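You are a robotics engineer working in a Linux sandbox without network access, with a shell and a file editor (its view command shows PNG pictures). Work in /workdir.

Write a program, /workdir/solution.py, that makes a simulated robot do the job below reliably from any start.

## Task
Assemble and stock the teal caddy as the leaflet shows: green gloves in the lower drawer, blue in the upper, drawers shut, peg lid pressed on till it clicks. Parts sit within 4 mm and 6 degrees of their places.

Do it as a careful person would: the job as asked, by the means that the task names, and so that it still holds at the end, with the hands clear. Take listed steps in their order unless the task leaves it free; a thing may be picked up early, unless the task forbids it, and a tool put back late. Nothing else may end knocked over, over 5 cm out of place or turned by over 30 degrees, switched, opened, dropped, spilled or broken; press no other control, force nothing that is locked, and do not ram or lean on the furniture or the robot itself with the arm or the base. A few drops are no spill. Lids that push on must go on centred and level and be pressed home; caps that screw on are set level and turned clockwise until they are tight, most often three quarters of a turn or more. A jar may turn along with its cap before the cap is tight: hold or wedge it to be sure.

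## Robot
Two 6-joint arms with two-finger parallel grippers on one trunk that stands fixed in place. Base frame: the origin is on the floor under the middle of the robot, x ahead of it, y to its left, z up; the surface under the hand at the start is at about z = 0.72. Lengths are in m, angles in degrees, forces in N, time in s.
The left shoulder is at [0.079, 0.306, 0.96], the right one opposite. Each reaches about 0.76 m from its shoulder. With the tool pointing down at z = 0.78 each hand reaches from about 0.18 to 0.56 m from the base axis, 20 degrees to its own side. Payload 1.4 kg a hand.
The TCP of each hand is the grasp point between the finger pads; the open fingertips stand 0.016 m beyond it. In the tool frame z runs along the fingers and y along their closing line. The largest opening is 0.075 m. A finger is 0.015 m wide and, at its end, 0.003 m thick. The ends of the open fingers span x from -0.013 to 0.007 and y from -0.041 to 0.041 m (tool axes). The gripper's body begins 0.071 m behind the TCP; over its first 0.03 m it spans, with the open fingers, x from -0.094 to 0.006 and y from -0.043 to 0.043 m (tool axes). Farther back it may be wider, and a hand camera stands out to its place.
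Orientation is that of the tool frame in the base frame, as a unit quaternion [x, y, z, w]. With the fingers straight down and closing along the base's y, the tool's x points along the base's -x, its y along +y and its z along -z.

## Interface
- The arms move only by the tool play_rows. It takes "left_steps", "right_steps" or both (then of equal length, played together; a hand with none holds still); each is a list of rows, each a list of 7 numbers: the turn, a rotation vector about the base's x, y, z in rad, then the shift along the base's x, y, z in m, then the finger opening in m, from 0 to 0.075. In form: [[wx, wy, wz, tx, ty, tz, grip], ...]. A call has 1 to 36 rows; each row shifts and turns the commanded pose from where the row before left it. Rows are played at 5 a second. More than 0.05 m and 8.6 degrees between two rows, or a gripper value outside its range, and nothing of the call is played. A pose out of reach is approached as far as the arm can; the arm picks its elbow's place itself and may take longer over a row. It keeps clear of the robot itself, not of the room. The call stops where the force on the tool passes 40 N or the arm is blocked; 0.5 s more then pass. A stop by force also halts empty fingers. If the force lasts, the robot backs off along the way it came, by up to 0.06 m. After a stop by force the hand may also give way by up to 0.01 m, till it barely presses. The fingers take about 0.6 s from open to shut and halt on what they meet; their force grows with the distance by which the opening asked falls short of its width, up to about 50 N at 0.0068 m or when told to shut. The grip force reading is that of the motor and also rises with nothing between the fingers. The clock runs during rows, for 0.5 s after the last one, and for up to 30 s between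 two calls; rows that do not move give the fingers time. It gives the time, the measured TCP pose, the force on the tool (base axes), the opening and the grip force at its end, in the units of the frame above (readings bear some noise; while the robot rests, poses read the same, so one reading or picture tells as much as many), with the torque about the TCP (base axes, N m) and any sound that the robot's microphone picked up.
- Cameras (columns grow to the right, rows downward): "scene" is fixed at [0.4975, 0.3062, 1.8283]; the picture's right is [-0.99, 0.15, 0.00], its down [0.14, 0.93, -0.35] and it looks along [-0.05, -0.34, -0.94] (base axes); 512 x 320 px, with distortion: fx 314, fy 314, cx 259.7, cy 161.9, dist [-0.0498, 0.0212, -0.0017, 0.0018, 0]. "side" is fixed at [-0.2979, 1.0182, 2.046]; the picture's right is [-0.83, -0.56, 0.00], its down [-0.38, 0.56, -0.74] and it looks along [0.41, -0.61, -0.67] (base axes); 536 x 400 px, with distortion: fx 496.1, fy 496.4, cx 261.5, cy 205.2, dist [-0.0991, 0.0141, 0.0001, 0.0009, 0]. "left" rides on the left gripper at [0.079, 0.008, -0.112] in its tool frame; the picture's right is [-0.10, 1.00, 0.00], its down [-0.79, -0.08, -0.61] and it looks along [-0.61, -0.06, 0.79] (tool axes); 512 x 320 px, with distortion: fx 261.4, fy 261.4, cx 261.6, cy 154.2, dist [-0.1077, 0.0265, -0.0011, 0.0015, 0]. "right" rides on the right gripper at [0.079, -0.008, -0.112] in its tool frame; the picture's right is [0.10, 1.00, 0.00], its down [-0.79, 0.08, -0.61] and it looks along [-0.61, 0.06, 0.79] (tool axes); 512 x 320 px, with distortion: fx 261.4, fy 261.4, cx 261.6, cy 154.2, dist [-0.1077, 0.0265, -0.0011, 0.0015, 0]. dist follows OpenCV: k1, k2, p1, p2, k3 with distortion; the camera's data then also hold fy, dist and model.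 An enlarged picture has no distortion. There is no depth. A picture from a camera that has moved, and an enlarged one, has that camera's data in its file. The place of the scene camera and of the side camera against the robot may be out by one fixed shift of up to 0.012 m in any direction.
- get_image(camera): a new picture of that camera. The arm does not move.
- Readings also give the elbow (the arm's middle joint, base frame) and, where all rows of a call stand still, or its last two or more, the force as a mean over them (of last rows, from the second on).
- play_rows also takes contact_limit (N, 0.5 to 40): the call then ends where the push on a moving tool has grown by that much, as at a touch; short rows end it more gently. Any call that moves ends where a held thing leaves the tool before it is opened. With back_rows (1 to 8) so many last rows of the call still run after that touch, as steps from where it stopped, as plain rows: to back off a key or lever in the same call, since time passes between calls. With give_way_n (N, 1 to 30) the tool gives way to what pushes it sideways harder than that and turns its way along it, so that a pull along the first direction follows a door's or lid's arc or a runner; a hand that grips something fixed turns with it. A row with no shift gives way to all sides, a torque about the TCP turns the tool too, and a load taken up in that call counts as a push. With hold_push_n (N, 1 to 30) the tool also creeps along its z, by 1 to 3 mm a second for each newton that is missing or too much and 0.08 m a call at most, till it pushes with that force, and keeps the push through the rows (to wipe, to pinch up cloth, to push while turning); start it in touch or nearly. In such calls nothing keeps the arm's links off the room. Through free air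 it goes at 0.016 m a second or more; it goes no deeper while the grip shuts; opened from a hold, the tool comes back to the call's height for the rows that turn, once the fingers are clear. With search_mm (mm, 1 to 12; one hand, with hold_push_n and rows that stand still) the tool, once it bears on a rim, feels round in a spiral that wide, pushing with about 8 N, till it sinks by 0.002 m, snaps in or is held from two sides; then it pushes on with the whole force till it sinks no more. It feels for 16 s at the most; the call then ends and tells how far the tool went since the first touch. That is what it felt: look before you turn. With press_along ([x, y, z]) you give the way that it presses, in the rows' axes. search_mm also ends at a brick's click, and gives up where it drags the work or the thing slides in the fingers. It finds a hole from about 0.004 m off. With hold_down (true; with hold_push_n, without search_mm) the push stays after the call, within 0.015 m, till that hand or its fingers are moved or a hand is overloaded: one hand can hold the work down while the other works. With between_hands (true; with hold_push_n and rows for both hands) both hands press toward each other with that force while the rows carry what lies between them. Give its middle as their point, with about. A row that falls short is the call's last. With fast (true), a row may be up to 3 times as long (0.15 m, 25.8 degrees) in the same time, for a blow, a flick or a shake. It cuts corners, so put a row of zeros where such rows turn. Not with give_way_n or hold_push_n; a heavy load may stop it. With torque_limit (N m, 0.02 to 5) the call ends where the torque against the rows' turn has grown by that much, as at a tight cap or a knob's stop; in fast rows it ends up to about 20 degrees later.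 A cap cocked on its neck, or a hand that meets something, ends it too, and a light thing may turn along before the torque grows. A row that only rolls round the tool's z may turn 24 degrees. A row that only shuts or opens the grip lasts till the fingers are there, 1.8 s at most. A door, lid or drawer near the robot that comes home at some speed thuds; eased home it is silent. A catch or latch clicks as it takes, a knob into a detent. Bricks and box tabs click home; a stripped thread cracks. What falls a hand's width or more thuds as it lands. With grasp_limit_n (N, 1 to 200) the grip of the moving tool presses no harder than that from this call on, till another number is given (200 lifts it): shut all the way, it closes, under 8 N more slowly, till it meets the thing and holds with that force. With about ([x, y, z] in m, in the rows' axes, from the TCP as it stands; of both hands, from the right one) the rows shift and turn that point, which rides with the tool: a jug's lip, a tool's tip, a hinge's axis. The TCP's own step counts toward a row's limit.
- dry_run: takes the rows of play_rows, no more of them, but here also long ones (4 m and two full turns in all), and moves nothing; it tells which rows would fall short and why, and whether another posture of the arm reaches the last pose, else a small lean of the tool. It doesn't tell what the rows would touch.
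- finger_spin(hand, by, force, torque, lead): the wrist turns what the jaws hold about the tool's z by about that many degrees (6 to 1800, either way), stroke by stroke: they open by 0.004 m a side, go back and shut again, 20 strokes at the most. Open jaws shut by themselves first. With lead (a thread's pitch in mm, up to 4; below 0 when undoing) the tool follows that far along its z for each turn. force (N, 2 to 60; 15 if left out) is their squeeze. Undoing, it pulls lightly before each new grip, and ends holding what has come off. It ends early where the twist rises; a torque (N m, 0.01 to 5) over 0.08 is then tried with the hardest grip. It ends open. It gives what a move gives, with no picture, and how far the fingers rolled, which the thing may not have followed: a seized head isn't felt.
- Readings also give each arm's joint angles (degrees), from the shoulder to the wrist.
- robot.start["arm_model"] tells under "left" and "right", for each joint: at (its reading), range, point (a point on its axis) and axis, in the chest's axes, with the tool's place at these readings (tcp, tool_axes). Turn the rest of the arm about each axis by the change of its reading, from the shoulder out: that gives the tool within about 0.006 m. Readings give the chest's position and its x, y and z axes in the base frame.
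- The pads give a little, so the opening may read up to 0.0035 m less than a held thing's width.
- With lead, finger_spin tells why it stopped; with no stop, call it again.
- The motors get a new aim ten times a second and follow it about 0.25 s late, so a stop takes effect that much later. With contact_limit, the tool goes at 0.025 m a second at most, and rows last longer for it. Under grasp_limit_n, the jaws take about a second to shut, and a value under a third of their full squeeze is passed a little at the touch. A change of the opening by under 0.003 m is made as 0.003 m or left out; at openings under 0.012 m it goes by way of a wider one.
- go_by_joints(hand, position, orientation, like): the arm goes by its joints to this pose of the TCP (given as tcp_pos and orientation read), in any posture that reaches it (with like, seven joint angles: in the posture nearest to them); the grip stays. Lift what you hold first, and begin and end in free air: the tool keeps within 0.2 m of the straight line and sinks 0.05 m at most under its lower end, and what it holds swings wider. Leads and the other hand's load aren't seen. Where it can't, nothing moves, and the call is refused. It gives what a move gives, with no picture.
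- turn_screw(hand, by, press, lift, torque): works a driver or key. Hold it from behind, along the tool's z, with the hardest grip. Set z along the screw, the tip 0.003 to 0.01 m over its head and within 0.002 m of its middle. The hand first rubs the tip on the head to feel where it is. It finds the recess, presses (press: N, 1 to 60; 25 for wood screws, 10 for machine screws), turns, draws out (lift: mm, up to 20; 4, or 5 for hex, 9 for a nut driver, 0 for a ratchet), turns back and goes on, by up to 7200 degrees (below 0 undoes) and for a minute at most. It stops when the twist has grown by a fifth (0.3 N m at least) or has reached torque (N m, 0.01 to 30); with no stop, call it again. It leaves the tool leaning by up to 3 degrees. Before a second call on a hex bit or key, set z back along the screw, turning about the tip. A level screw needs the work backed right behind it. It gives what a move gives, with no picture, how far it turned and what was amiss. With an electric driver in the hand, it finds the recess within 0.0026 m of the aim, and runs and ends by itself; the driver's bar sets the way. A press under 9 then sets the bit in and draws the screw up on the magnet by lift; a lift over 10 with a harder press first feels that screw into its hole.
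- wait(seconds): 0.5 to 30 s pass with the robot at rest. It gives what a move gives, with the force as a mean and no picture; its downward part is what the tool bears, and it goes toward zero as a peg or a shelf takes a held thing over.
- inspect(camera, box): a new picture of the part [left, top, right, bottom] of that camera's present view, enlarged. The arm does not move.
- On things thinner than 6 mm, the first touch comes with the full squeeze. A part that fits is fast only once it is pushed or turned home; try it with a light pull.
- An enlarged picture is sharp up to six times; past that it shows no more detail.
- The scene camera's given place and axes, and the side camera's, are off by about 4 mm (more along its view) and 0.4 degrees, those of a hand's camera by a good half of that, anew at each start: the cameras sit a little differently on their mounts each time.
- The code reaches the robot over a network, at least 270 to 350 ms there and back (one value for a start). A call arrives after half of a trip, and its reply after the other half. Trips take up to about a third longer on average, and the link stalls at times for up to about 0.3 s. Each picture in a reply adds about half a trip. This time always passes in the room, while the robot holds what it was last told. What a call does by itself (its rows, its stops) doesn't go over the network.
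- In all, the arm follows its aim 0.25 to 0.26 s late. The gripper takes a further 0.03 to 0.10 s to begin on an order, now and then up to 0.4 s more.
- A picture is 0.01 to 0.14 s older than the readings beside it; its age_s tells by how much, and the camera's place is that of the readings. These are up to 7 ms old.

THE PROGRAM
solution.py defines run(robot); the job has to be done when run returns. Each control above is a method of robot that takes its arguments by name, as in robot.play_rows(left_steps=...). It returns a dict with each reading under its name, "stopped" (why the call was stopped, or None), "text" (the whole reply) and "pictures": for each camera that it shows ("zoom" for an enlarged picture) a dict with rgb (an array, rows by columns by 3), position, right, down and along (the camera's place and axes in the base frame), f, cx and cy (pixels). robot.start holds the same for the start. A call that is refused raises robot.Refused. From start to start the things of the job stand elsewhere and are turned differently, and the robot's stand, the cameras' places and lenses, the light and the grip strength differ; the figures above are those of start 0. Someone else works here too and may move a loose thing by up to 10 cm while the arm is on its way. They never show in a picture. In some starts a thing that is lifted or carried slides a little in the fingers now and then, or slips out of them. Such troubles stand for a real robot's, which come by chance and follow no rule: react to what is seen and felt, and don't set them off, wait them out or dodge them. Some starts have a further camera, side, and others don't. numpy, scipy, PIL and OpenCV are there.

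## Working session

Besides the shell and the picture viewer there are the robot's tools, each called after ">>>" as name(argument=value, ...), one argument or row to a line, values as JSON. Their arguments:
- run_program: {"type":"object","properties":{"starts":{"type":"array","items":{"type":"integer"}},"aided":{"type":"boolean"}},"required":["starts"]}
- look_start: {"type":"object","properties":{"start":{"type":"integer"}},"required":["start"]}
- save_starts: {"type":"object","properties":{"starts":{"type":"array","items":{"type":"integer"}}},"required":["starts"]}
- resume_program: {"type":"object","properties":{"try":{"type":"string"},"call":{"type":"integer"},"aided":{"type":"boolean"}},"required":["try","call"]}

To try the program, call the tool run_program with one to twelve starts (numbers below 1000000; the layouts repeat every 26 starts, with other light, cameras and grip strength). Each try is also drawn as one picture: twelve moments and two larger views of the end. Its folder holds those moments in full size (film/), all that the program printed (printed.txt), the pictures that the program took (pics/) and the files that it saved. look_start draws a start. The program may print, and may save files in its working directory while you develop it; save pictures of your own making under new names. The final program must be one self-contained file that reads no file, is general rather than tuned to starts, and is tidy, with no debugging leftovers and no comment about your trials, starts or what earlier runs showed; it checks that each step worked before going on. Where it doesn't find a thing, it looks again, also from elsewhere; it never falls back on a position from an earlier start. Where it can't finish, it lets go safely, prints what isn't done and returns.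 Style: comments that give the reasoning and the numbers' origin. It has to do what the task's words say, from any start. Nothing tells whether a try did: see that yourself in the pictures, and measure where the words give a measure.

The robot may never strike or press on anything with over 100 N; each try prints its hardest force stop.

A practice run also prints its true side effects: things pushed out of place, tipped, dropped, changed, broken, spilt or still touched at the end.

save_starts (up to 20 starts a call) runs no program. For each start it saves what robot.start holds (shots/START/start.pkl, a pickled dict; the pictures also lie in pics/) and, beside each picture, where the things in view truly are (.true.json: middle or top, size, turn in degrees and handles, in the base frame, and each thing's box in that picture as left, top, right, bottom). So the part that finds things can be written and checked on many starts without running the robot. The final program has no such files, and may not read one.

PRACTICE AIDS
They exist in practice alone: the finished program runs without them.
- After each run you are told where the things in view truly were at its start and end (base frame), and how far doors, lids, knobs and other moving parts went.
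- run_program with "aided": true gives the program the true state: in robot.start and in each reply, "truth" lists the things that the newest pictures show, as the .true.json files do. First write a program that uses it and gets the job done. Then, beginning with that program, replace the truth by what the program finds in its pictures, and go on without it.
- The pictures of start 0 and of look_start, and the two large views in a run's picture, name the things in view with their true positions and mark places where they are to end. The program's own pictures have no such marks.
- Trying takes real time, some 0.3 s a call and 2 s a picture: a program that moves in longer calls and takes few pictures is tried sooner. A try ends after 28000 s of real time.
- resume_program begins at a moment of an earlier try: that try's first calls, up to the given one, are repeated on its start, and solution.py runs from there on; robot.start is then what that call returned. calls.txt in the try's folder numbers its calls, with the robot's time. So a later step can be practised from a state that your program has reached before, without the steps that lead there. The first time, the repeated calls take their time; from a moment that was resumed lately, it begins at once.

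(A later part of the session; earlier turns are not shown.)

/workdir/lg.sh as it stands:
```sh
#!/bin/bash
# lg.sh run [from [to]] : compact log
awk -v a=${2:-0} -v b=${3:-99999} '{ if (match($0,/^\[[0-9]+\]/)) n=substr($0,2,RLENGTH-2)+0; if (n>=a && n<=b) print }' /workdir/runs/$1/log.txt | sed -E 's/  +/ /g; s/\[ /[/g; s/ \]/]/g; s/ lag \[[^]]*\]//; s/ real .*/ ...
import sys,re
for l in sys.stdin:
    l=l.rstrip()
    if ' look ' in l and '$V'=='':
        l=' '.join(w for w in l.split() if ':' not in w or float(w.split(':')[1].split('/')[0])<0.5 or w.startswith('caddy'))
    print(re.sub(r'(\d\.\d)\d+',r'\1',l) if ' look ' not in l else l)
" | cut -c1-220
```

>>> run_program(
  starts=[285,286,287,288,289,290,291,292,293,294,295,296],
)

```text
start 285: the program ran to its end; ended at 1247 s after 584 calls; force stops 0; side effects: none; picture: runs/047_start285/film.png
truly, at the start (base frame, m): long divider middle [0.67, -0.31, 0.753], turned 0.0 degrees; short divider middle [0.505, -0.17, 0.747], turned -90.0 degrees; short divider middle [0.505, -0.212, 0.747], turned -90.0 degrees; short divider middle [0.505, -0.254, 0.747], turned -90.0 degrees; white drawer middle [0.665, 0.22, 0.746], turned -90.0 degrees; white drawer middle [0.665, 0.093, 0.746], turned -90.0 degrees; green glove bundle middle [0.48, 0.225, 0.734], turned -90.0 degrees; blue glove bundle middle [0.48, 0.13, 0.734], turned -90.0 degrees; plaster tape roll middle [0.455, 0.05, 0.736], turned -90.0 degrees; pink lotion bottle middle [0.53, -0.435, 0.78], turned -90.0 degrees; red dressing carton middle [0.53, -0.355, 0.764], turned -90.0 degrees; brown antiseptic bottle middle [0.445, -0.305, 0.763], turned -90.0 degrees; yellow cotton bud tub middle [0.445, -0.37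, 0.764], turned -90.0 degrees; purple gauze roll middle [0.445, -0.44, 0.761], turned -90.0 degrees; peg lid middle [0.675, -0.41, 0.746], turned -90.0 degrees; grey parts tray middle [0.58, -0.105, 0.729], turned -90.0 degrees
truly, at the end (base frame, m): long divider middle [0.635, -0.16, 0.757], turned 90.0 degrees; short divider middle [0.598, -0.133, 0.751], turned -90.0 degrees; short divider middle [0.598, -0.185, 0.751], turned -90.0 degrees; short divider middle [0.672, -0.16, 0.751], turned -90.0 degrees; white drawer middle [0.623, -0.032, 0.75], turned -91.0 degrees; white drawer middle [0.624, -0.032, 0.8], turned -91.0 degrees; green glove bundle middle [0.633, -0.031, 0.742], turned -90.0 degrees; blue glove bundle middle [0.638, -0.031, 0.792], turned -91.0 degrees; plaster tape roll middle [0.636, -0.031, 0.846], turned -91.0 degrees; pink lotion bottle middle [0.673, -0.121, 0.784], turned -90.0 degrees; red dressing carton middle [0.672, -0.199, 0.768], turned -90.0 degrees; brown antiseptic bottle middle [0.599, -0.106, 0.767], turned -77.0 degrees; yellow cotton bud tub middle [0.597, -0.159, 0.768], turned -89.0 degrees; purple gauze roll middle [0.596, -0.21, 0.765], turned -90.0 degrees; peg lid middle [0.635, -0.031, 0.847], turned -90.0 degrees
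Attempt 1 at the brown bottle: the right arm was stopped: stopped in row 4 (right hand): the held thing left the tool; the commanded pose is now the measured one.

start 286: the program ran to its end; ended at 1247 s after 576 calls; force stops 0; side effects: none; picture: runs/047_start286/film.png
truly, at the start (base frame, m): long divider middle [0.62, -0.26, 0.753], turned 0.0 degrees; short divider middle [0.455, -0.12, 0.747], turned -90.0 degrees; short divider middle [0.455, -0.162, 0.747], turned -90.0 degrees; short divider middle [0.455, -0.204, 0.747], turned -90.0 degrees; white drawer middle [0.615, 0.27, 0.746], turned -90.0 degrees; white drawer middle [0.615, 0.143, 0.746], turned -90.0 degrees; green glove bundle middle [0.43, 0.275, 0.734], turned -90.0 degrees; blue glove bundle middle [0.43, 0.18, 0.734], turned -90.0 degrees; plaster tape roll middle [0.405, 0.1, 0.736], turned -90.0 degrees; pink lotion bottle middle [0.48, -0.385, 0.78], turned -90.0 degrees; red dressing carton middle [0.48, -0.305, 0.764], turned -90.0 degrees; brown antiseptic bottle middle [0.395, -0.255, 0.763], turned -90.0 degrees; yellow cotton bud tub middle [0.395, -0.32, 0.764], turned -90.0 degrees; purple gauze roll middle [0.395, -0.39, 0.761], turned -90.0 degrees; peg lid middle [0.625, -0.36, 0.746], turned -90.0 degrees; grey parts tray middle [0.53, -0.055, 0.729], turned -90.0 degrees
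truly, at the end (base frame, m): long divider middle [0.593, -0.111, 0.757], turned 91.0 degrees; short divider middle [0.556, -0.137, 0.751], turned -89.0 degrees; short divider middle [0.63, -0.11, 0.751], turned -88.0 degrees; short divider middle [0.556, -0.085, 0.751], turned -89.0 degrees; white drawer middle [0.579, 0.018, 0.8], turned -89.0 degrees; white drawer middle [0.579, 0.018, 0.75], turned -89.0 degrees; green glove bundle middle [0.587, 0.021, 0.742], turned -85.0 degrees; blue glove bundle middle [0.589, 0.019, 0.792], turned -89.0 degrees; plaster tape roll middle [0.589, 0.018, 0.846], turned -91.0 degrees; pink lotion bottle middle [0.631, -0.072, 0.784], turned -89.0 degrees; red dressing carton middle [0.631, -0.148, 0.768], turned -88.0 degrees; brown antiseptic bottle middle [0.555, -0.057, 0.767], turned -89.0 degrees; yellow cotton bud tub middle [0.554, -0.112, 0.768], turned -89.0 degrees; purple gauze roll middle [0.556, -0.162, 0.765], turned -88.0 degrees; peg lid middle [0.59, 0.018, 0.847], turned -89.0 degrees

start 287: the program ran to its end; ended at 1121 s after 514 calls; force stops 0; side effects: none; picture: runs/047_start287/film.png
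truly, at the start (base frame, m): long divider middle [0.62, -0.31, 0.753], turned 0.0 degrees; short divider middle [0.455, -0.17, 0.747], turned -90.0 degrees; short divider middle [0.455, -0.212, 0.747], turned -90.0 degrees; short divider middle [0.455, -0.254, 0.747], turned -90.0 degrees; white drawer middle [0.615, 0.22, 0.746], turned -90.0 degrees; white drawer middle [0.615, 0.093, 0.746], turned -90.0 degrees; green glove bundle middle [0.43, 0.225, 0.734], turned -90.0 degrees; blue glove bundle middle [0.43, 0.13, 0.734], turned -90.0 degrees; plaster tape roll middle [0.405, 0.05, 0.736], turned -90.0 degrees; pink lotion bottle middle [0.48, -0.435, 0.78], turned -90.0 degrees; red dressing carton middle [0.48, -0.355, 0.764], turned -90.0 degrees; brown antiseptic bottle middle [0.395, -0.305, 0.763], turned -90.0 degrees; yellow cotton bud tub middle [0.395, -0.37, 0.764], turned -90.0 degrees; purple gauze roll middle [0.395, -0.44, 0.761], turned -90.0 degrees; peg lid middle [0.625, -0.41, 0.746], turned -90.0 degrees; grey parts tray middle [0.53, -0.105, 0.729], turned -90.0 degrees
truly, at the end (base frame, m): long divider middle [0.583, -0.151, 0.757], turned 90.0 degrees; short divider middle [0.62, -0.151, 0.751], turned -90.0 degrees; short divider middle [0.546, -0.177, 0.751], turned -90.0 degrees; short divider middle [0.546, -0.125, 0.751], turned -90.0 degrees; white drawer middle [0.572, -0.021, 0.8], turned -90.0 degrees; white drawer middle [0.572, -0.022, 0.75], turned -90.0 degrees; green glove bundle middle [0.58, -0.023, 0.742], turned -90.0 degrees; blue glove bundle middle [0.582, -0.022, 0.792], turned -91.0 degrees; plaster tape roll middle [0.583, -0.023, 0.846], turned -89.0 degrees; pink lotion bottle middle [0.619,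 -0.111, 0.784], turned -90.0 degrees; red dressing carton middle [0.62, -0.188, 0.768], turned -91.0 degrees; brown antiseptic bottle middle [0.547, -0.099, 0.767], turned -91.0 degrees; yellow cotton bud tub middle [0.546, -0.151, 0.768], turned -91.0 degrees; purple gauze roll middle [0.544, -0.202, 0.765], turned -90.0 degrees; peg lid middle [0.583, -0.023, 0.847], turned -90.0 degrees

start 288: the program ran to its end; ended at 1169 s after 512 calls; force stops 0; side effects: none; picture: runs/047_start288/film.png
truly, at the start (base frame, m): long divider middle [0.67, -0.36, 0.753], turned 0.0 degrees; short divider middle [0.505, -0.22, 0.747], turned -90.0 degrees; short divider middle [0.505, -0.262, 0.747], turned -90.0 degrees; short divider middle [0.505, -0.304, 0.747], turned -90.0 degrees; white drawer middle [0.665, 0.17, 0.746], turned -90.0 degrees; white drawer middle [0.665, 0.043, 0.746], turned -90.0 degrees; green glove bundle middle [0.48, 0.175, 0.734], turned -90.0 degrees; blue glove bundle middle [0.48, 0.08, 0.734], turned -90.0 degrees; plaster tape roll middle [0.455, 0.0, 0.736], turned -90.0 degrees; pink lotion bottle middle [0.53, -0.485, 0.78], turned -90.0 degrees; red dressing carton middle [0.53, -0.405, 0.764], turned -90.0 degrees; brown antiseptic bottle middle [0.445, -0.355, 0.763], turned -90.0 degrees; yellow cotton bud tub middle [0.445, -0.42, 0.764], turned -90.0 degrees; purple gauze roll middle [0.445, -0.49, 0.761], turned -90.0 degrees; peg lid middle [0.675, -0.46, 0.746], turned -90.0 degrees
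truly, at the end (base frame, m): long divider middle [0.635, -0.21, 0.757], turned 89.0 degrees; short divider middle [0.672, -0.209, 0.751], turned -90.0 degrees; short divider middle [0.598, -0.234, 0.751], turned -90.0 degrees; short divider middle [0.599, -0.182, 0.751], turned -91.0 degrees; white drawer middle [0.625, -0.079, 0.8], turned -91.0 degrees; white drawer middle [0.625, -0.079, 0.75], turned -91.0 degrees; green glove bundle middle [0.634, -0.08, 0.742], turned -88.0 degrees; blue glove bundle middle [0.635, -0.079, 0.792], turned -90.0 degrees; plaster tape roll middle [0.636, -0.08, 0.846], turned -89.0 degrees; pink lotion bottle middle [0.672, -0.169, 0.784], turned -90.0 degrees; red dressing carton middle [0.67, -0.247, 0.768], turned -91.0 degrees; brown antiseptic bottle middle [0.598, -0.156, 0.767], turned -90.0 degrees; yellow cotton bud tub middle [0.597, -0.209, 0.768], turned -90.0 degrees; purple gauze roll middle [0.598, -0.261, 0.765], turned -90.0 degrees; peg lid middle [0.636, -0.08, 0.847], turned -90.0 degrees

start 289: the program ran to its end; ended at 1086 s after 501 calls; force stops 0; side effects: none; picture: runs/047_start289/film.png
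truly, at the start (base frame, m): long divider middle [0.62, -0.31, 0.753], turned 0.0 degrees; short divider middle [0.455, -0.17, 0.747], turned -90.0 degrees; short divider middle [0.455, -0.212, 0.747], turned -90.0 degrees; short divider middle [0.455, -0.254, 0.747], turned -90.0 degrees; white drawer middle [0.615, 0.22, 0.746], turned -90.0 degrees; white drawer middle [0.615, 0.093, 0.746], turned -90.0 degrees; green glove bundle middle [0.43, 0.225, 0.734], turned -90.0 degrees; blue glove bundle middle [0.43, 0.13, 0.734], turned -90.0 degrees; plaster tape roll middle [0.405, 0.05, 0.736], turned -90.0 degrees; pink lotion bottle middle [0.48, -0.435, 0.78], turned -90.0 degrees; red dressing carton middle [0.48, -0.355, 0.764], turned -90.0 degrees; brown antiseptic bottle middle [0.395, -0.305, 0.763], turned -90.0 degrees; yellow cotton bud tub middle [0.395, -0.37, 0.764], turned -90.0 degrees; purple gauze roll middle [0.395, -0.44, 0.761], turned -90.0 degrees; peg lid middle [0.625, -0.41, 0.746], turned -90.0 degrees; packet of large gloves middle [0.661, 0.392, 0.723], its own corners [[0.547, 0.3, 0.721], [0.663, 0.305, 0.72], [0.663, 0.48, 0.72], [0.549, 0.484, 0.726]], 75% lying open
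truly, at the end (base frame, m): long divider middle [0.603, -0.15, 0.757], turned 90.0 degrees; short divider middle [0.567, -0.176, 0.751], turned -90.0 degrees; short divider middle [0.641, -0.15, 0.751], turned -90.0 degrees; short divider middle [0.567, -0.124, 0.751], turned -89.0 degrees; white drawer middle [0.592, -0.022, 0.75], turned -90.0 degrees; white drawer middle [0.591, -0.02, 0.8], turned -90.0 degrees; green glove bundle middle [0.6, -0.017, 0.742], turned -89.0 degrees; blue glove bundle middle [0.603, -0.021, 0.792], turned -89.0 degrees; plaster tape roll middle [0.603, -0.022, 0.846], turned -90.0 degrees; pink lotion bottle middle [0.641, -0.109, 0.784], turned -90.0 degrees; red dressing carton middle [0.64, -0.189, 0.768], turned -89.0 degrees; brown antiseptic bottle middle [0.564, -0.101, 0.767], turned -90.0 degrees; yellow cotton bud tub middle [0.564, -0.152, 0.768], turned -90.0 degrees; purple gauze roll middle [0.566, -0.202, 0.765], turned -90.0 degrees; peg lid middle [0.603, -0.022, 0.847], turned -90.0 degrees

start 290: the program ran to its end; ended at 1413 s after 683 calls; force stops 0; side effects: none; picture: runs/047_start290/film.png
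truly, at the start (base frame, m): long divider middle [0.62, -0.26, 0.753], turned 0.0 degrees; short divider middle [0.455, -0.12, 0.747], turned -90.0 degrees; short divider middle [0.455, -0.162, 0.747], turned -90.0 degrees; short divider middle [0.455, -0.204, 0.747], turned -90.0 degrees; white drawer middle [0.615, 0.27, 0.746], turned -90.0 degrees; white drawer middle [0.615, 0.143, 0.746], turned -90.0 degrees; green glove bundle middle [0.43, 0.275, 0.734], turned -90.0 degrees; blue glove bundle middle [0.43, 0.18, 0.734], turned -90.0 degrees; plaster tape roll middle [0.405, 0.1, 0.736], turned -90.0 degrees; pink lotion bottle middle [0.48, -0.385, 0.78], turned -90.0 degrees; red dressing carton middle [0.48, -0.305, 0.764], turned -90.0 degrees; brown antiseptic bottle middle [0.395, -0.255, 0.763], turned -90.0 degrees; yellow cotton bud tub middle [0.395, -0.32, 0.764], turned -90.0 degrees; purple gauze roll middle [0.395, -0.39, 0.761], turned -90.0 degrees; peg lid middle [0.625, -0.36, 0.746], turned -90.0 degrees; grey parts tray middle [0.53, -0.055, 0.729], turned -90.0 degrees
truly, at the end (base frame, m): long divider middle [0.584, -0.103, 0.757], turned 91.0 degrees; short divider middle [0.547, -0.13, 0.751], turned -89.0 degrees; short divider middle [0.547, -0.078, 0.751], turned -89.0 degrees; short divider middle [0.621, -0.103, 0.751], turned -89.0 degrees; white drawer middle [0.571, 0.024, 0.75], turned -89.0 degrees; white drawer middle [0.571, 0.024, 0.8], turned -89.0 degrees; green glove bundle middle [0.582, 0.025, 0.742], turned -89.0 degrees; blue glove bundle middle [0.583, 0.027, 0.792], turned -89.0 degrees; plaster tape roll middle [0.581, 0.024, 0.846], turned -90.0 degrees; pink lotion bottle middle [0.624, -0.063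, 0.784], turned -89.0 degrees; red dressing carton middle [0.622, -0.141, 0.768], turned -90.0 degrees; brown antiseptic bottle middle [0.548, -0.051, 0.767], turned -90.0 degrees; yellow cotton bud tub middle [0.547, -0.105, 0.768], turned -89.0 degrees; purple gauze roll middle [0.548, -0.157, 0.765], turned -90.0 degrees; peg lid middle [0.582, 0.025, 0.847], turned -89.0 degrees
Attempt 1 at the back divider: the divider does not go into its slots.
Attempt 2 at the back divider: the divider does not go into its slots.

start 291: the program ran to its end; ended at 1217 s after 539 calls; force stops 0; side effects: none; picture: runs/047_start291/film.png
truly, at the start (base frame, m): long divider middle [0.62, -0.21, 0.753], turned 0.0 degrees; short divider middle [0.455, -0.07, 0.747], turned -90.0 degrees; short divider middle [0.455, -0.112, 0.747], turned -90.0 degrees; short divider middle [0.455, -0.154, 0.747], turned -90.0 degrees; white drawer middle [0.615, 0.32, 0.746], turned -90.0 degrees; white drawer middle [0.615, 0.193, 0.746], turned -90.0 degrees; green glove bundle middle [0.43, 0.325, 0.734], turned -90.0 degrees; blue glove bundle middle [0.43, 0.23, 0.734], turned -90.0 degrees; plaster tape roll middle [0.405, 0.15, 0.736], turned -90.0 degrees; pink lotion bottle middle [0.48, -0.335, 0.78], turned -90.0 degrees; red dressing carton middle [0.48, -0.255, 0.764], turned -90.0 degrees; brown antiseptic bottle middle [0.395, -0.205, 0.763], turned -90.0 degrees; yellow cotton bud tub middle [0.395, -0.27, 0.764], turned -90.0 degrees; purple gauze roll middle [0.395, -0.34, 0.761], turned -90.0 degrees; peg lid middle [0.625, -0.31, 0.746], turned -90.0 degrees; grey parts tray middle [0.53, -0.005, 0.729], turned -90.0 degrees
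truly, at the end (base frame, m): long divider middle [0.587, -0.084, 0.757], turned 89.0 degrees; short divider middle [0.624, -0.084, 0.751], turned -90.0 degrees; short divider middle [0.55, -0.11, 0.751], turned -91.0 degrees; short divider middle [0.55, -0.057, 0.751], turned -90.0 degrees; white drawer middle [0.577, 0.043, 0.8], turned -90.0 degrees; white drawer middle [0.577, 0.045, 0.75], turned -90.0 degrees; green glove bundle middle [0.588, 0.044, 0.742], turned -88.0 degrees; blue glove bundle middle [0.587, 0.043, 0.792], turned -91.0 degrees; plaster tape roll middle [0.587, 0.044, 0.846], turned -90.0 degrees; pink lotion bottle middle [0.626, -0.043, 0.784], turned -91.0 degrees; red dressing carton middle [0.623, -0.122, 0.768], turned -90.0 degrees; brown antiseptic bottle middle [0.55, -0.033, 0.767], turned -91.0 degrees; yellow cotton bud tub middle [0.55, -0.086, 0.768], turned -91.0 degrees; purple gauze roll middle [0.55, -0.135, 0.765], turned -91.0 degrees; peg lid middle [0.588, 0.045, 0.847], turned -90.0 degrees

start 292: the program ran to its end; ended at 1164 s after 548 calls; force stops 0; side effects: none; picture: runs/047_start292/film.png
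truly, at the start (base frame, m): long divider middle [0.67, -0.31, 0.753], turned 0.0 degrees; short divider middle [0.505, -0.17, 0.747], turned -90.0 degrees; short divider middle [0.505, -0.212, 0.747], turned -90.0 degrees; short divider middle [0.505, -0.254, 0.747], turned -90.0 degrees; white drawer middle [0.665, 0.22, 0.746], turned -90.0 degrees; white drawer middle [0.665, 0.093, 0.746], turned -90.0 degrees; green glove bundle middle [0.48, 0.225, 0.734], turned -90.0 degrees; blue glove bundle middle [0.48, 0.13, 0.734], turned -90.0 degrees; plaster tape roll middle [0.455, 0.05, 0.736], turned -90.0 degrees; pink lotion bottle middle [0.53, -0.435, 0.78], turned -90.0 degrees; red dressing carton middle [0.53, -0.355, 0.764], turned -90.0 degrees; brown antiseptic bottle middle [0.445, -0.305, 0.763], turned -90.0 degrees; yellow cotton bud tub middle [0.445, -0.37, 0.764], turned -90.0 degrees; purple gauze roll middle [0.445, -0.44, 0.761], turned -90.0 degrees; peg lid middle [0.675, -0.41, 0.746], turned -90.0 degrees
truly, at the end (base frame, m): long divider middle [0.636, -0.152, 0.757], turned 91.0 degrees; short divider middle [0.673, -0.151, 0.751], turned -89.0 degrees; short divider middle [0.599, -0.178, 0.751], turned -89.0 degrees; short divider middle [0.599, -0.126, 0.751], turned -89.0 degrees; white drawer middle [0.623, -0.022, 0.75], turned -90.0 degrees; white drawer middle [0.623, -0.023, 0.8], turned -89.0 degrees; green glove bundle middle [0.634, -0.022, 0.742], turned -91.0 degrees; blue glove bundle middle [0.637, -0.025, 0.792], turned -89.0 degrees; plaster tape roll middle [0.633, -0.023, 0.846], turned -90.0 degrees; pink lotion bottle middle [0.672, -0.11, 0.784], turned -89.0 degrees; red dressing carton middle [0.673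, -0.188, 0.768], turned -90.0 degrees; brown antiseptic bottle middle [0.599, -0.1, 0.767], turned -90.0 degrees; yellow cotton bud tub middle [0.598, -0.153, 0.768], turned -90.0 degrees; purple gauze roll middle [0.597, -0.203, 0.765], turned -90.0 degrees; peg lid middle [0.634, -0.023, 0.847], turned -90.0 degrees

start 293: the program ran to its end; ended at 1146 s after 525 calls; force stops 0; side effects: none; picture: runs/047_start293/film.png
truly, at the start (base frame, m): long divider middle [0.67, -0.21, 0.753], turned 0.0 degrees; short divider middle [0.505, -0.07, 0.747], turned -90.0 degrees; short divider middle [0.505, -0.112, 0.747], turned -90.0 degrees; short divider middle [0.505, -0.154, 0.747], turned -90.0 degrees; white drawer middle [0.665, 0.32, 0.746], turned -90.0 degrees; white drawer middle [0.665, 0.193, 0.746], turned -90.0 degrees; green glove bundle middle [0.48, 0.325, 0.734], turned -90.0 degrees; blue glove bundle middle [0.48, 0.23, 0.734], turned -90.0 degrees; plaster tape roll middle [0.455, 0.15, 0.736], turned -90.0 degrees; pink lotion bottle middle [0.53, -0.335, 0.78], turned -90.0 degrees; red dressing carton middle [0.53, -0.255, 0.764], turned -90.0 degrees; brown antiseptic bottle middle [0.445, -0.205, 0.763], turned -90.0 degrees; yellow cotton bud tub middle [0.445, -0.27, 0.764], turned -90.0 degrees; purple gauze roll middle [0.445, -0.34, 0.761], turned -90.0 degrees; peg lid middle [0.675, -0.31, 0.746], turned -90.0 degrees; grey parts tray middle [0.58, -0.005, 0.729], turned -90.0 degrees
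truly, at the end (base frame, m): long divider middle [0.632, -0.082, 0.757], turned 91.0 degrees; short divider middle [0.593, -0.056, 0.751], turned -89.0 degrees; short divider middle [0.595, -0.108, 0.751], turned -89.0 degrees; short divider middle [0.669, -0.081, 0.751], turned -89.0 degrees; white drawer middle [0.618, 0.047, 0.8], turned -90.0 degrees; white drawer middle [0.619, 0.046, 0.75], turned -90.0 degrees; green glove bundle middle [0.627, 0.046, 0.742], turned -90.0 degrees; blue glove bundle middle [0.631, 0.048, 0.792], turned -89.0 degrees; plaster tape roll middle [0.629, 0.047, 0.846], turned -90.0 degrees; pink lotion bottle middle [0.67, -0.041, 0.784], turned -89.0 degrees; red dressing carton middle [0.67, -0.121, 0.768], turned -89.0 degrees; brown antiseptic bottle middle [0.594, -0.03, 0.767], turned -89.0 degrees; yellow cotton bud tub middle [0.593, -0.084, 0.768], turned -90.0 degrees; purple gauze roll middle [0.594, -0.132, 0.765], turned -89.0 degrees; peg lid middle [0.63, 0.047, 0.847], turned -90.0 degrees

start 294: the program ran to its end; ended at 1226 s after 550 calls; force stops 0; side effects: none; picture: runs/047_start294/film.png
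truly, at the start (base frame, m): long divider middle [0.67, -0.21, 0.753], turned 0.0 degrees; short divider middle [0.505, -0.07, 0.747], turned -90.0 degrees; short divider middle [0.505, -0.112, 0.747], turned -90.0 degrees; short divider middle [0.505, -0.154, 0.747], turned -90.0 degrees; white drawer middle [0.665, 0.32, 0.746], turned -90.0 degrees; white drawer middle [0.665, 0.193, 0.746], turned -90.0 degrees; green glove bundle middle [0.48, 0.325, 0.734], turned -90.0 degrees; blue glove bundle middle [0.48, 0.23, 0.734], turned -90.0 degrees; plaster tape roll middle [0.455, 0.15, 0.736], turned -90.0 degrees; pink lotion bottle middle [0.53, -0.335, 0.78], turned -90.0 degrees; red dressing carton middle [0.53, -0.255, 0.764], turned -90.0 degrees; brown antiseptic bottle middle [0.445, -0.205, 0.763], turned -90.0 degrees; yellow cotton bud tub middle [0.445, -0.27, 0.764], turned -90.0 degrees; purple gauze roll middle [0.445, -0.34, 0.761], turned -90.0 degrees; peg lid middle [0.675, -0.31, 0.746], turned -90.0 degrees
truly, at the end (base frame, m): long divider middle [0.629, -0.079, 0.757], turned 90.0 degrees; short divider middle [0.592, -0.053, 0.751], turned -90.0 degrees; short divider middle [0.591, -0.105, 0.751], turned -90.0 degrees; short divider middle [0.665, -0.079, 0.751], turned -89.0 degrees; white drawer middle [0.617, 0.05, 0.75], turned -90.0 degrees; white drawer middle [0.617, 0.048, 0.8], turned -90.0 degrees; green glove bundle middle [0.626, 0.05, 0.742], turned -90.0 degrees; blue glove bundle middle [0.626, 0.049, 0.792], turned -90.0 degrees; plaster tape roll middle [0.629, 0.05, 0.846], turned -91.0 degrees; pink lotion bottle middle [0.666, -0.039, 0.784], turned -90.0 degrees; red dressing carton middle [0.666, -0.116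, 0.768], turned -90.0 degrees; brown antiseptic bottle middle [0.593, -0.026, 0.767], turned -90.0 degrees; yellow cotton bud tub middle [0.592, -0.078, 0.768], turned -89.0 degrees; purple gauze roll middle [0.593, -0.129, 0.765], turned -89.0 degrees; peg lid middle [0.628, 0.049, 0.847], turned -89.0 degrees

start 295: the program ran to its end; ended at 1117 s after 506 calls; force stops 0; side effects: none; picture: runs/047_start295/film.png
truly, at the start (base frame, m): long divider middle [0.62, -0.21, 0.753], turned 0.0 degrees; short divider middle [0.455, -0.07, 0.747], turned -90.0 degrees; short divider middle [0.455, -0.112, 0.747], turned -90.0 degrees; short divider middle [0.455, -0.154, 0.747], turned -90.0 degrees; white drawer middle [0.615, 0.32, 0.746], turned -90.0 degrees; white drawer middle [0.615, 0.193, 0.746], turned -90.0 degrees; green glove bundle middle [0.43, 0.325, 0.734], turned -90.0 degrees; blue glove bundle middle [0.43, 0.23, 0.734], turned -90.0 degrees; plaster tape roll middle [0.405, 0.15, 0.736], turned -90.0 degrees; pink lotion bottle middle [0.48, -0.335, 0.78], turned -90.0 degrees; red dressing carton middle [0.48, -0.255, 0.764], turned -90.0 degrees; brown antiseptic bottle middle [0.395, -0.205, 0.763], turned -90.0 degrees; yellow cotton bud tub middle [0.395, -0.27, 0.764], turned -90.0 degrees; purple gauze roll middle [0.395, -0.34, 0.761], turned -90.0 degrees; peg lid middle [0.625, -0.31, 0.746], turned -90.0 degrees; grey parts tray middle [0.53, -0.005, 0.729], turned -90.0 degrees
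truly, at the end (base frame, m): long divider middle [0.587, -0.066, 0.757], turned 91.0 degrees; short divider middle [0.624, -0.066, 0.751], turned -89.0 degrees; short divider middle [0.55, -0.042, 0.751], turned -89.0 degrees; short divider middle [0.55, -0.094, 0.751], turned -89.0 degrees; white drawer middle [0.574, 0.061, 0.75], turned -89.0 degrees; white drawer middle [0.573, 0.062, 0.8], turned -89.0 degrees; green glove bundle middle [0.584, 0.062, 0.742], turned -89.0 degrees; blue glove bundle middle [0.584, 0.061, 0.792], turned -90.0 degrees; plaster tape roll middle [0.584, 0.062, 0.846], turned -90.0 degrees; pink lotion bottle middle [0.626, -0.026, 0.784], turned -89.0 degrees; red dressing carton middle [0.625, -0.105, 0.768], turned -90.0 degrees; brown antiseptic bottle middle [0.55, -0.017, 0.767], turned -89.0 degrees; yellow cotton bud tub middle [0.55, -0.068, 0.768], turned -89.0 degrees; purple gauze roll middle [0.551, -0.121, 0.765], turned -90.0 degrees; peg lid middle [0.585, 0.061, 0.847], turned -89.0 degrees

start 296: the program ran to its end; ended at 1062 s after 462 calls; force stops 0; side effects: none; picture: runs/047_start296/film.png
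truly, at the start (base frame, m): long divider middle [0.57, -0.21, 0.753], turned 0.0 degrees; short divider middle [0.405, -0.07, 0.747], turned -90.0 degrees; short divider middle [0.405, -0.112, 0.747], turned -90.0 degrees; short divider middle [0.405, -0.154, 0.747], turned -90.0 degrees; white drawer middle [0.565, 0.32, 0.746], turned -90.0 degrees; white drawer middle [0.565, 0.193, 0.746], turned -90.0 degrees; green glove bundle middle [0.38, 0.325, 0.734], turned -90.0 degrees; blue glove bundle middle [0.38, 0.23, 0.734], turned -90.0 degrees; plaster tape roll middle [0.355, 0.15, 0.736], turned -90.0 degrees; pink lotion bottle middle [0.43, -0.335, 0.78], turned -90.0 degrees; red dressing carton middle [0.43, -0.255, 0.764], turned -90.0 degrees; brown antiseptic bottle middle [0.345, -0.205, 0.763], turned -90.0 degrees; yellow cotton bud tub middle [0.345, -0.27, 0.764], turned -90.0 degrees; purple gauze roll middle [0.345, -0.34, 0.761], turned -90.0 degrees; peg lid middle [0.575, -0.31, 0.746], turned -90.0 degrees; grey parts tray middle [0.48, -0.005, 0.729], turned -90.0 degrees
truly, at the end (base frame, m): long divider middle [0.583, -0.082, 0.757], turned 90.0 degrees; short divider middle [0.546, -0.056, 0.751], turned -90.0 degrees; short divider middle [0.547, -0.108, 0.751], turned -90.0 degrees; short divider middle [0.62, -0.082, 0.751], turned -90.0 degrees; white drawer middle [0.571, 0.047, 0.8], turned -90.0 degrees; white drawer middle [0.572, 0.046, 0.75], turned -90.0 degrees; green glove bundle middle [0.58, 0.048, 0.742], turned -90.0 degrees; blue glove bundle middle [0.581, 0.047, 0.792], turned -89.0 degrees; plaster tape roll middle [0.582, 0.046, 0.846], turned -89.0 degrees; pink lotion bottle middle [0.62, -0.042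, 0.784], turned -90.0 degrees; red dressing carton middle [0.621, -0.119, 0.768], turned -90.0 degrees; brown antiseptic bottle middle [0.547, -0.03, 0.767], turned -90.0 degrees; yellow cotton bud tub middle [0.547, -0.083, 0.768], turned -90.0 degrees; purple gauze roll middle [0.547, -0.133, 0.765], turned -90.0 degrees; peg lid middle [0.583, 0.047, 0.847], turned -89.0 degrees
```

View /workdir/runs/047_start290/film.png

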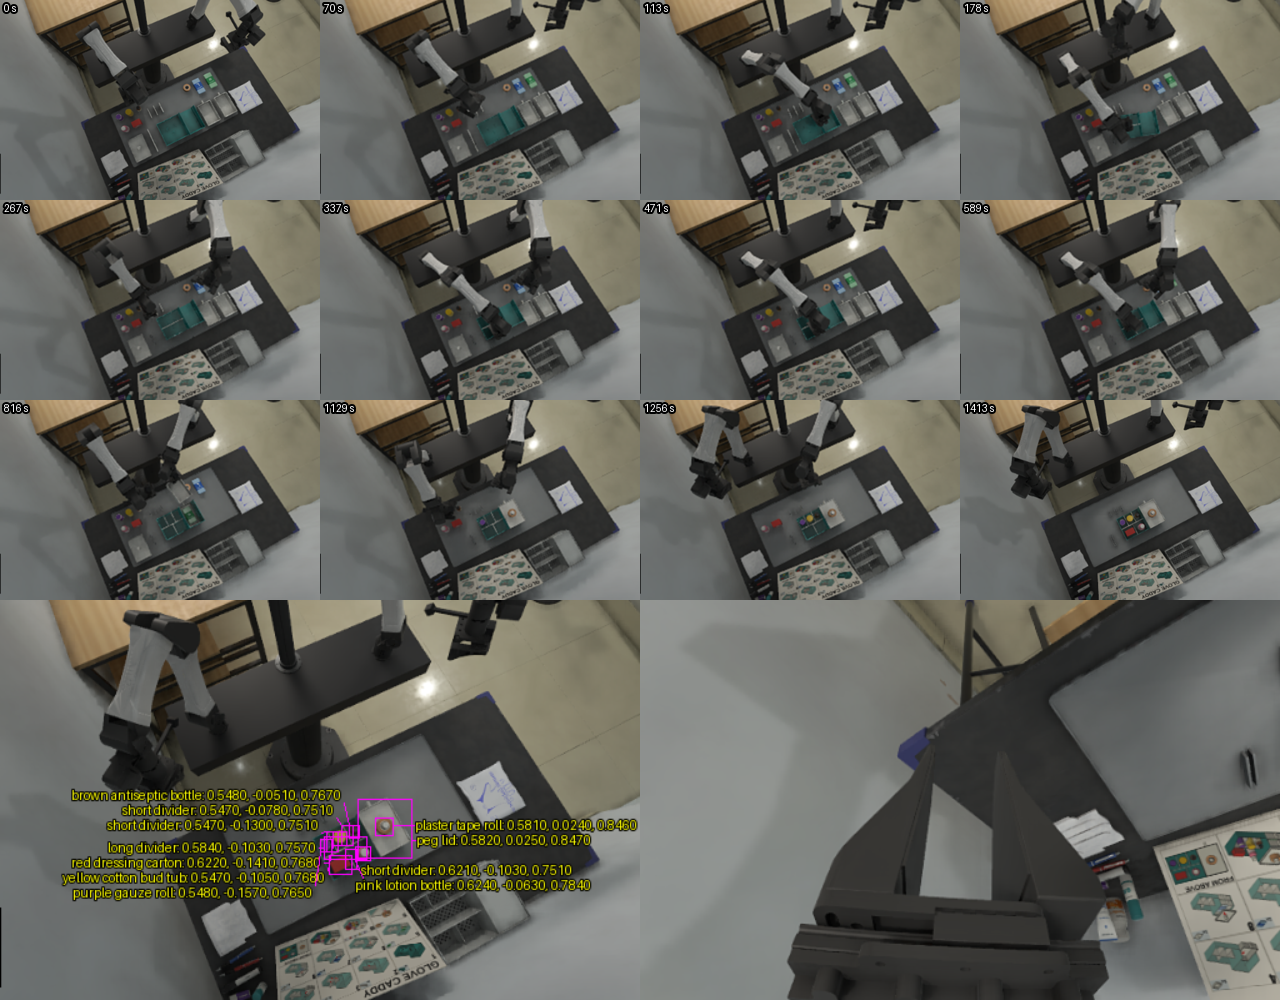

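```bash
cd /workdir; ls runs/047_start290 | head; head -c 1500 runs/047_start290/calls.txt; echo; for d in runs/047_start*; do echo $d $(grep -ci "snap" $d/calls.txt) $(grep -ci "thud" $d/calls.txt); done; cat endst.py
```

```text
calls.txt
film
film.png
pics
printed.txt
solution.py
1 3.0 s play_rows
2 7.2 s play_rows
3 7.5 s get_image
4 9.2 s inspect
5 9.6 s inspect
6 10.2 s inspect
7 10.6 s inspect
8 40.6 s play_rows
9 41.0 s get_image
10 45.0 s play_rows
11 45.3 s get_image
12 49.7 s play_rows
13 50.0 s get_image
14 53.4 s play_rows
15 53.8 s get_image
16 61.0 s play_rows
17 65.3 s play_rows
18 65.7 s get_image
19 69.5 s play_rows
20 69.9 s get_image
21 74.1 s play_rows
22 74.5 s get_image
23 77.7 s play_rows
24 78.0 s get_image
25 100.5 s play_rows
26 100.8 s get_image
27 102.8 s play_rows
28 103.1 s get_image
29 105.3 s play_rows
30 106.7 s play_rows
31 109.2 s play_rows
32 110.5 s play_rows
33 111.5 s play_rows
34 112.5 s play_rows
35 112.8 s get_image
36 117.8 s play_rows
37 118.8 s play_rows
38 120.0 s play_rows
39 120.3 s get_image
40 122.1 s play_rows
41 124.1 s play_rows
42 124.4 s get_image
43 133.9 s play_rows
44 140.5 s play_rows
45 140.8 s get_image
46 148.1 s play_rows
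47 148.4 s get_image
48 150.6 s play_rows
49 151.0 s get_image
50 153.2 s play_rows
51 154.6 s play_rows
52 160.6 s play_rows
53 160.9 s get_image
54 161.4 s inspect
55 163.7 s play_rows
56 164.0 s get_image
57 164.5 s inspect
58 166.7 s play_rows
59 167.0 s get_image
60 167.5 s inspect
61 169.3 s play_rows
62 169.6 s get_image
63 170.1 s inspect
64 172.1 s play_rows
65 172.4 s get_image
66 172.9 s inspect
67 175.9 s play_rows
68 178.2 s play_rows
69 178.5 s get_image
70 179.1 s inspect
71 183.9 s play_rows
72 184.2 s get_image
73 184.7 s inspect
74 187.0 s play_rows
75 189
runs/047_start285 0 0
runs/047_start286 0 0
runs/047_start287 0 0
runs/047_start288 0 0
runs/047_start289 0 0
runs/047_start290 0 0
runs/047_start291 0 0
runs/047_start292 0 0
runs/047_start293 0 0
runs/047_start294 0 0
runs/047_start295 0 0
runs/047_start296 0 0
"""End errors (mm) of aided runs, in the caddy's frame fitted to lid + dividers."""
import sys,pickle,numpy as np
def last_truth(d):
    out={}
    with open(d+'/replies.pkl','rb') as f:
        while True:
            try: n,name,kw,r=pickle.load(f)
            except EOFError: break
            g={}
            for x in r.get('truth') or []: g.setdefault(x['name'],[]).append(x)
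            for k,v in g.items():
                if len(v)>=len(out.get(k,[])): out[k]=v
    return out
W={'long':[(0,0)],'short':[(37,0),(-37,-26),(-37,26)],'drawer':[(-11,128.5)]*2,'lid':[(0,128.5)],'green':[(0,128.5)],'blue':[(0,128.5)],'tape':[(0,128.5)],
   'purple':[(-37,-52)],'yellow':[(-37,0)],'brown':[(-37,52)],'red':[(37,-39)],'pink':[(37,39)]}
def errors(t):
    P={k:[np.array(x['centre'][:2])*1000 for n,v in t.items() if k in n.replace('peg lid','lid').split() for x in v] for k in W}
    L=P['long'][0]; A=[];B=[]
    for k in 'long','short','lid':
        for p in P[k]:
            w=min(W[k],key=lambda w:np.linalg.norm(p-L-w))
            for _ in range(3 if k=='lid' else 1): A.append(w);B.append(p)
    A,B=np.array(A,float),np.array(B); a,b=A.mean(0),B.mean(0)
    H=(A-a).T@(B-b); th=np.arctan2(H[0,1]-H[1,0],H[0,0]+H[1,1]); R=np.array([[np.cos(th),-np.sin(th)],[np.sin(th),np.cos(th)]])
    return {k:[min(((p-b)@R+a-w for w in W[k]),key=np.linalg.norm) for p in P[k]] for k in W}
if __name__=='__main__':
    allr={}
    for d in sys.argv[1:]:
        e=errors(last_truth(d))
        print(d[5:],' '.join(f"{k}({v[0]:.0f},{v[1]:.0f})" for k in W for v in e[k] if np.linalg.norm(v)>2.4))
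        for k in W: allr.setdefault(k,[]).extend(v for v in e[k] if np.linalg.norm(v)<15)
    for k,v in allr.items(): print(k,np.mean(v,0).round(1),np.std(v,0).round(1),np.linalg.norm(v,axis=1).max().round(1))
```

```bash
cd /workdir && for r in 041_start266 046_start279 042_start238 041_start264; do echo == $r; a=$(grep -m1 "checkpoint the back divider" runs/$r/log.txt | sed -E 's/\[([0-9]+)\].*/\1/'); b=$(grep -m1 "checkpoint the front right" runs/$r/log.txt | sed -E 's/\[([0-9]+)\].*/\1/'); ./lg.sh $r $a $b | grep " at \|rub\|plan the back" | cut -c1-130; done
```

```text
== 041_start266
[77] slide right [644.3 -141.4] -19.9 to [631.1 -104.3] 0.0 at 0.0 tilt 55.0
[95] plan the back divider right 0.0 turn 0.0 last 0.0 at [-5. 0. 42.] azimuth 0 tilt 40
[107] at [-11.3 1.4 75.3 0.1 0.4 0.1] in hand [1.3 0.0 0.5 -0.0 0.4 -0.0] off [-3 -5 -1] tilt 0
[110] at [-9.8 -0.5 58.5 -0.2 6.5 -0.1] in hand [1.7 -0. 0.1 -0.0 0.5 -0.0] off [-3 -5 -1] tilt 6
[113] at [-5.0 0.6 62.9 0.1 6.0 0.0] in hand [1.6 -0.0 0.0 -0.0 0.7 -0.0] off [-2 -5 0] tilt 6
[116] at [-5.6 0.1 55.5 0.0 6.0 0.] in hand [1.7 -0.0 0.1 -0.1 0.5 -0.0] off [-3 -4 -1] tilt 6
[119] at [-6.1 -0.6 62.1 -0.3 6.0 0.4] in hand [1.5 -0.0 -0.0 -0.1 0.5 -0.0] off [-3 -5 0] tilt 6
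[123] at [20.8 3.2 57.6 0.5 -3.7 -0.5] in hand [1.0 -0.0 0.6 -0.1 0.2 -0.0] off [-3 -5 -1] tilt 4
[123] rub 1.5
[126] at [20.9 4.4 57.8 0.7 -4.3 -0.5] in hand [1.2 -0.0 0.1 -0.1 0.2 -0.0] off [-4 -4 -1] tilt 4
[126] rub 2.5
[129] at [21.3 5.6 57.0 1.1 -4.4 -0.0] in hand [1.3 -0.0 0.9 -0.1 0.1 -0.0] off [-2 -5 -1] tilt 5
[129] rub 3.5
[132] at [21.7 6.6 57.3 1.2 -4.3 -0.1] in hand [1.2 -0. 0.7 -0.1 0.2 -0.0] off [-2 -5 -1] tilt 5
[136] at [-11.5 1.5 57. -0.0 6.8 0.0] in hand [2. -0.0 -1.2 -0.1 0.5 -0.0] off [-2 -5 -1] tilt 7
[139] at [-9.9 0.8 55.8 0.0 6.7 0.0] in hand [2.4 -0.0 -0.5 -0.1 0.4 -0.0] off [-3 -5 -1] tilt 7
[142] at [-8.6 -2.1 55.8 -0.3 6.5 -0.1] in hand [2.9 -0.0 -0.8 -0.1 0.4 -0.0] off [-2 -4 -1] tilt 6
[145] at [-10.1 -2.2 56.0 -0.2 6.7 -0.1] in hand [2.5 -0.0 -0.5 -0.1 0.4 -0.0] off [-3 -5 -1] tilt 7
[149] at [-1.0 -0.7 14.8 -0.4 2. -0.0] in hand [1.8 -0.0 0.2 -0.2 0.2 -0.0] off [-4 -5 -1] tilt 2
[152] at [-0.6 -0.0 0.8 -0.3 1.0 0.2] in hand [2.1 -0.0 -0.1 -0.1 0.6 -0.0] off [-4 -4 -1] tilt 1
[156] plan the front right divider right 0.0 turn 0.0 last 0.0 at [-5. 0. 42.] azimuth 0 tilt 25
== 046_start279
[77] slide right [641.6 -135.7] -18.1 to [631.6 -109.0] 0.0 at 0.0 tilt 55.0
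[98] plan the back divider right 0.0 turn 0.0 last 0.0 at [-5. 0. 42.] azimuth 0 tilt 40
[111] at [-11.1 1.0 76.1 0.0 0.4 0.0] in hand [0.9 0.0 -0.3 0.0 0.3 0.0] off [-3 -5 0] tilt 0
[114] at [-7.0 2.4 59.0 0.1 6.3 0.2] in hand [0.6 0.0 -0.4 0.0 0.2 0.0] off [-2 -5 -1] tilt 6
[117] at [-4.5 0.3 61.9 -0.1 6.0 -0.1] in hand [1.0 0.0 -0.3 0.0 0.5 0.0] off [-1 -5 0] tilt 6
[120] at [-4.1 0.5 58.2 0.2 5.7 0.3] in hand [1.1 0.0 -0.2 0.0 0.3 0.0] off [-2 -5 -1] tilt 5
[124] at [19.0 0.2 57.5 0.1 -3.6 -0.5] in hand [0.8 0.0 -0.1 0.0 0.1 0.0] off [-2 -5 -1] tilt 4
[128] at [-5.0 2.3 63.9 0.2 6.0 0.0] in hand [1.0 0.0 -0.3 0.0 0.5 0.0] off [-2 -5 0] tilt 6
[131] at [-4.8 0.9 55.8 0.0 5.8 0.1] in hand [1.1 0.0 -0.0 0.0 0.4 0.0] off [-1 -5 -1] tilt 5
[135] at [0.7 -4.5 34.7 -0.8 0.8 -0.7] in hand [0.9 0.0 0.0 0.0 0.5 0.0] off [-2 -5 0] tilt 1
[135] rub 1.5 3.6
[138] at [-0.4 0.4 27.1 -0.5 1.0 -0.3] in hand [0.9 0.0 -0.3 0.0 0.6 0.0] off [-2 -4 0] tilt 1
[141] at [0.1 -0.0 0.3 -0.3 0.3 -0.2] in hand [1.5 0.0 -0.1 0.0 0.9 0.0] off [-2 -5 -1] tilt 0
[145] plan the front right divider right 0.0 turn 0.0 last 0.0 at [-5. 0. 42.] azimuth 0 tilt 25
== 042_start238
[82] slide right [593.3 -87.1] -17.6 to [575.8 -53.8] 0.0 at 0.0 tilt 50.0
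[101] plan the back divider right 0.0 turn 0.0 last 0.0 at [5. 0. 42.] azimuth 0 tilt 35
[113] at [-6.9 5. 76.9 0.4 0.2 0.3] in hand [-1.0 -0.0 -0.6 -0.0 0.2 -0.0] off [-4 -3 0] tilt 1
[116] at [-5.0 0.7 60.3 0.0 5.4 0.2] in hand [-0.7 -0.0 -0.6 -0.1 0.0 -0.0] off [-4 -3 -1] tilt 6
[121] at [0.5 -4.5 35.4 -0.7 1.1 -0.3] in hand [-1.1 -0.0 -0.5 -0.1 0.0 -0.1] off [-5 -3 -1] tilt 1
[121] rub 1.5
[124] at [1.1 -4.1 34.8 -0.9 0.2 -0.4] in hand [-1.1 -0.0 -0.3 -0.1 -0.1 -0.1] off [-4 -3 0] tilt 1
[124] rub 2.5
[127] at [0.7 -0.0 24.8 -0.1 0.7 0.0] in hand [-0.8 -0.0 -0.2 -0.1 -0.0 -0.1] off [-4 -3 0] tilt 1
[130] at [0.6 -0.6 0.0 -0.2 0.7 -0.0] in hand [-0.5 -0.0 0.2 -0.1 0.3 -0.1] off [-4 -4 -1] tilt 1
[134] plan the front right divider right 0.0 turn 0.0 last 0.0 at [-5. 0. 42.] azimuth 0 tilt 15
== 041_start264
[79] slide right [595.2 -88.2] -17.4 to [578.1 -54.2] 0.0 at 0.0 tilt 50.0
[96] plan the back divider right 0.0 turn 0.0 last 0.0 at [-5. 0. 42.] azimuth 0 tilt 35
[108] at [-12. 2.1 76.1 0.3 1.0 0.0] in hand [-1.3 0. 1.1 0.0 0.2 0.0] off [-4 1 -1] tilt 1
[111] at [-4.4 0.5 59.1 -0.1 5.8 -0.1] in hand [-1.1 0. 1.2 0.1 0.0 0.0] off [-4 0 -1] tilt 6
[115] at [0.5 -0.6 26.9 0.3 0.8 0.0] in hand [-1.2 0.0 1.3 0.1 0.1 0.0] off [-5 1 0] tilt 1
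[118] at [-2.4 -0.2 3.5 -0.0 3.1 0.2] in hand [0.7 0.0 3.4 0.1 3.0 0.0] off [-6 1 1] tilt 1
[118] rub 1.5
[121] at [0.4 -0.1 2.7 0.0 -2.7 0.2] in hand [2.4 0.0 5.1 0.1 -0.1 0.0] off [-5 1 0] tilt 3
[121] rub 2.5
[124] at [0.2 0.1 0.8 -0.1 -0.5 -0.0] in hand [2.5 0.0 5.3 0.1 -0.7 0.0] off [-6 0 0] tilt 1
[128] plan the front right divider right 0.0 turn 0.0 last 0.0 at [-5. 0. 42.] azimuth 0 tilt 15
```

```bash
cd /workdir && ls runs/047_start290/pics | sed -n '1,400p' | tr '\n' ' ' | cut -c1-2500
```

```text
000_left.json 000_left.png 000_right.json 000_right.png 000_scene.json 000_scene.png 000_side.json 000_side.png 004_scene.json 004_scene.png 005_zoom.json 005_zoom.png 006_zoom.json 006_zoom.png 007_zoom.json 007_zoom.png 008_zoom.json 008_zoom.png 011_left.json 011_left.png 013_left.json 013_left.png 016_left.json 016_left.png 018_left.json 018_left.png 022_right.json 022_right.png 025_right.json 025_right.png 027_right.json 027_right.png 030_right.json 030_right.png 033_right.json 033_right.png 035_right.json 035_right.png 044_right.json 044_right.png 049_right.json 049_right.png 052_right.json 052_right.png 056_left.json 056_left.png 059_right.json 059_right.png 061_right.json 061_right.png 066_right.json 066_right.png 067_zoom.json 067_zoom.png 069_right.json 069_right.png 070_zoom.json 070_zoom.png 072_right.json 072_right.png 073_zoom.json 073_zoom.png 076_right.json 076_right.png 077_zoom.json 077_zoom.png 079_right.json 079_right.png 080_zoom.json 080_zoom.png 084_right.json 084_right.png 085_zoom.json 085_zoom.png 087_right.json 087_right.png 088_zoom.json 088_zoom.png 092_right.json 092_right.png 093_zoom.json 093_zoom.png 097_right.json 097_right.png 099_right.json 099_right.png 105_right.json 105_right.png 110_right.json 110_right.png 117_right.json 117_right.png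 120_right.json 120_right.png 124_left.json 124_left.png 126_right.json 126_right.png 129_right.json 129_right.png 134_right.json 134_right.png 135_zoom.json 135_zoom.png 137_right.json 137_right.png 139_zoom.json 139_zoom.png 141_right.json 141_right.png 142_zoom.json 142_zoom.png 144_right.json 144_right.png 145_zoom.json 145_zoom.png 147_right.json 147_right.png 148_zoom.json 148_zoom.png 153_right.json 153_right.png 154_zoom.json 154_zoom.png 157_right.json 157_right.png 158_zoom.json 158_zoom.png 160_right.json 160_right.png 161_zoom.json 161_zoom.png 163_right.json 163_right.png 164_zoom.json 164_zoom.png 166_right.json 166_right.png 167_zoom.json 167_zoom.png 172_right.json 172_right.png 173_zoom.json 173_zoom.png 176_right.json 176_right.png 177_zoom.json 177_zoom.png 179_right.json 179_right.png 180_zoom.json 180_zoom.png 184_right.json 184_right.png 185_zoom.json 185_zoom.png 193_zoom.json 193_zoom.png 194_zoom.json 194_zoom.png 195_zoom.json 195_zoom.png 196_zoom.json 196_zoom.png 199_left.json 199_left.png 201_right.json 201_right.png 202_zoom.json 202_zoom.png 204_right.json 204_right.png 205_zoom.json 205_zoom.png 207_right.json 207_right.png 208_zoom.json 208_zoom.png 210
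```

```bash
cd /workdir && python3 - <<'EOF'
import cv2,glob,numpy as np
fs=[f for f in sorted(glob.glob('runs/047_start290/pics/*_zoom.png')) if 134<int(f.split('/')[-1][:3])<300]
ims=[]
for f in fs:
    im=cv2.imread(f); im=cv2.resize(im,(320,200)); im=np.clip(im*1.4,0,255).astype(np.uint8)
    cv2.putText(im,f.split('/')[-1][:3],(3,14),0,0.5,(0,255,255),1); ims.append(im)
ims=ims[:30]
while len(ims)%5: ims.append(ims[0]*0)
cv2.imwrite('/tmp/t290.png',np.vstack([np.hstack(ims[i:i+5]) for i in range(0,len(ims),5)]))
print(len(fs))
EOF
```

```text
44
```

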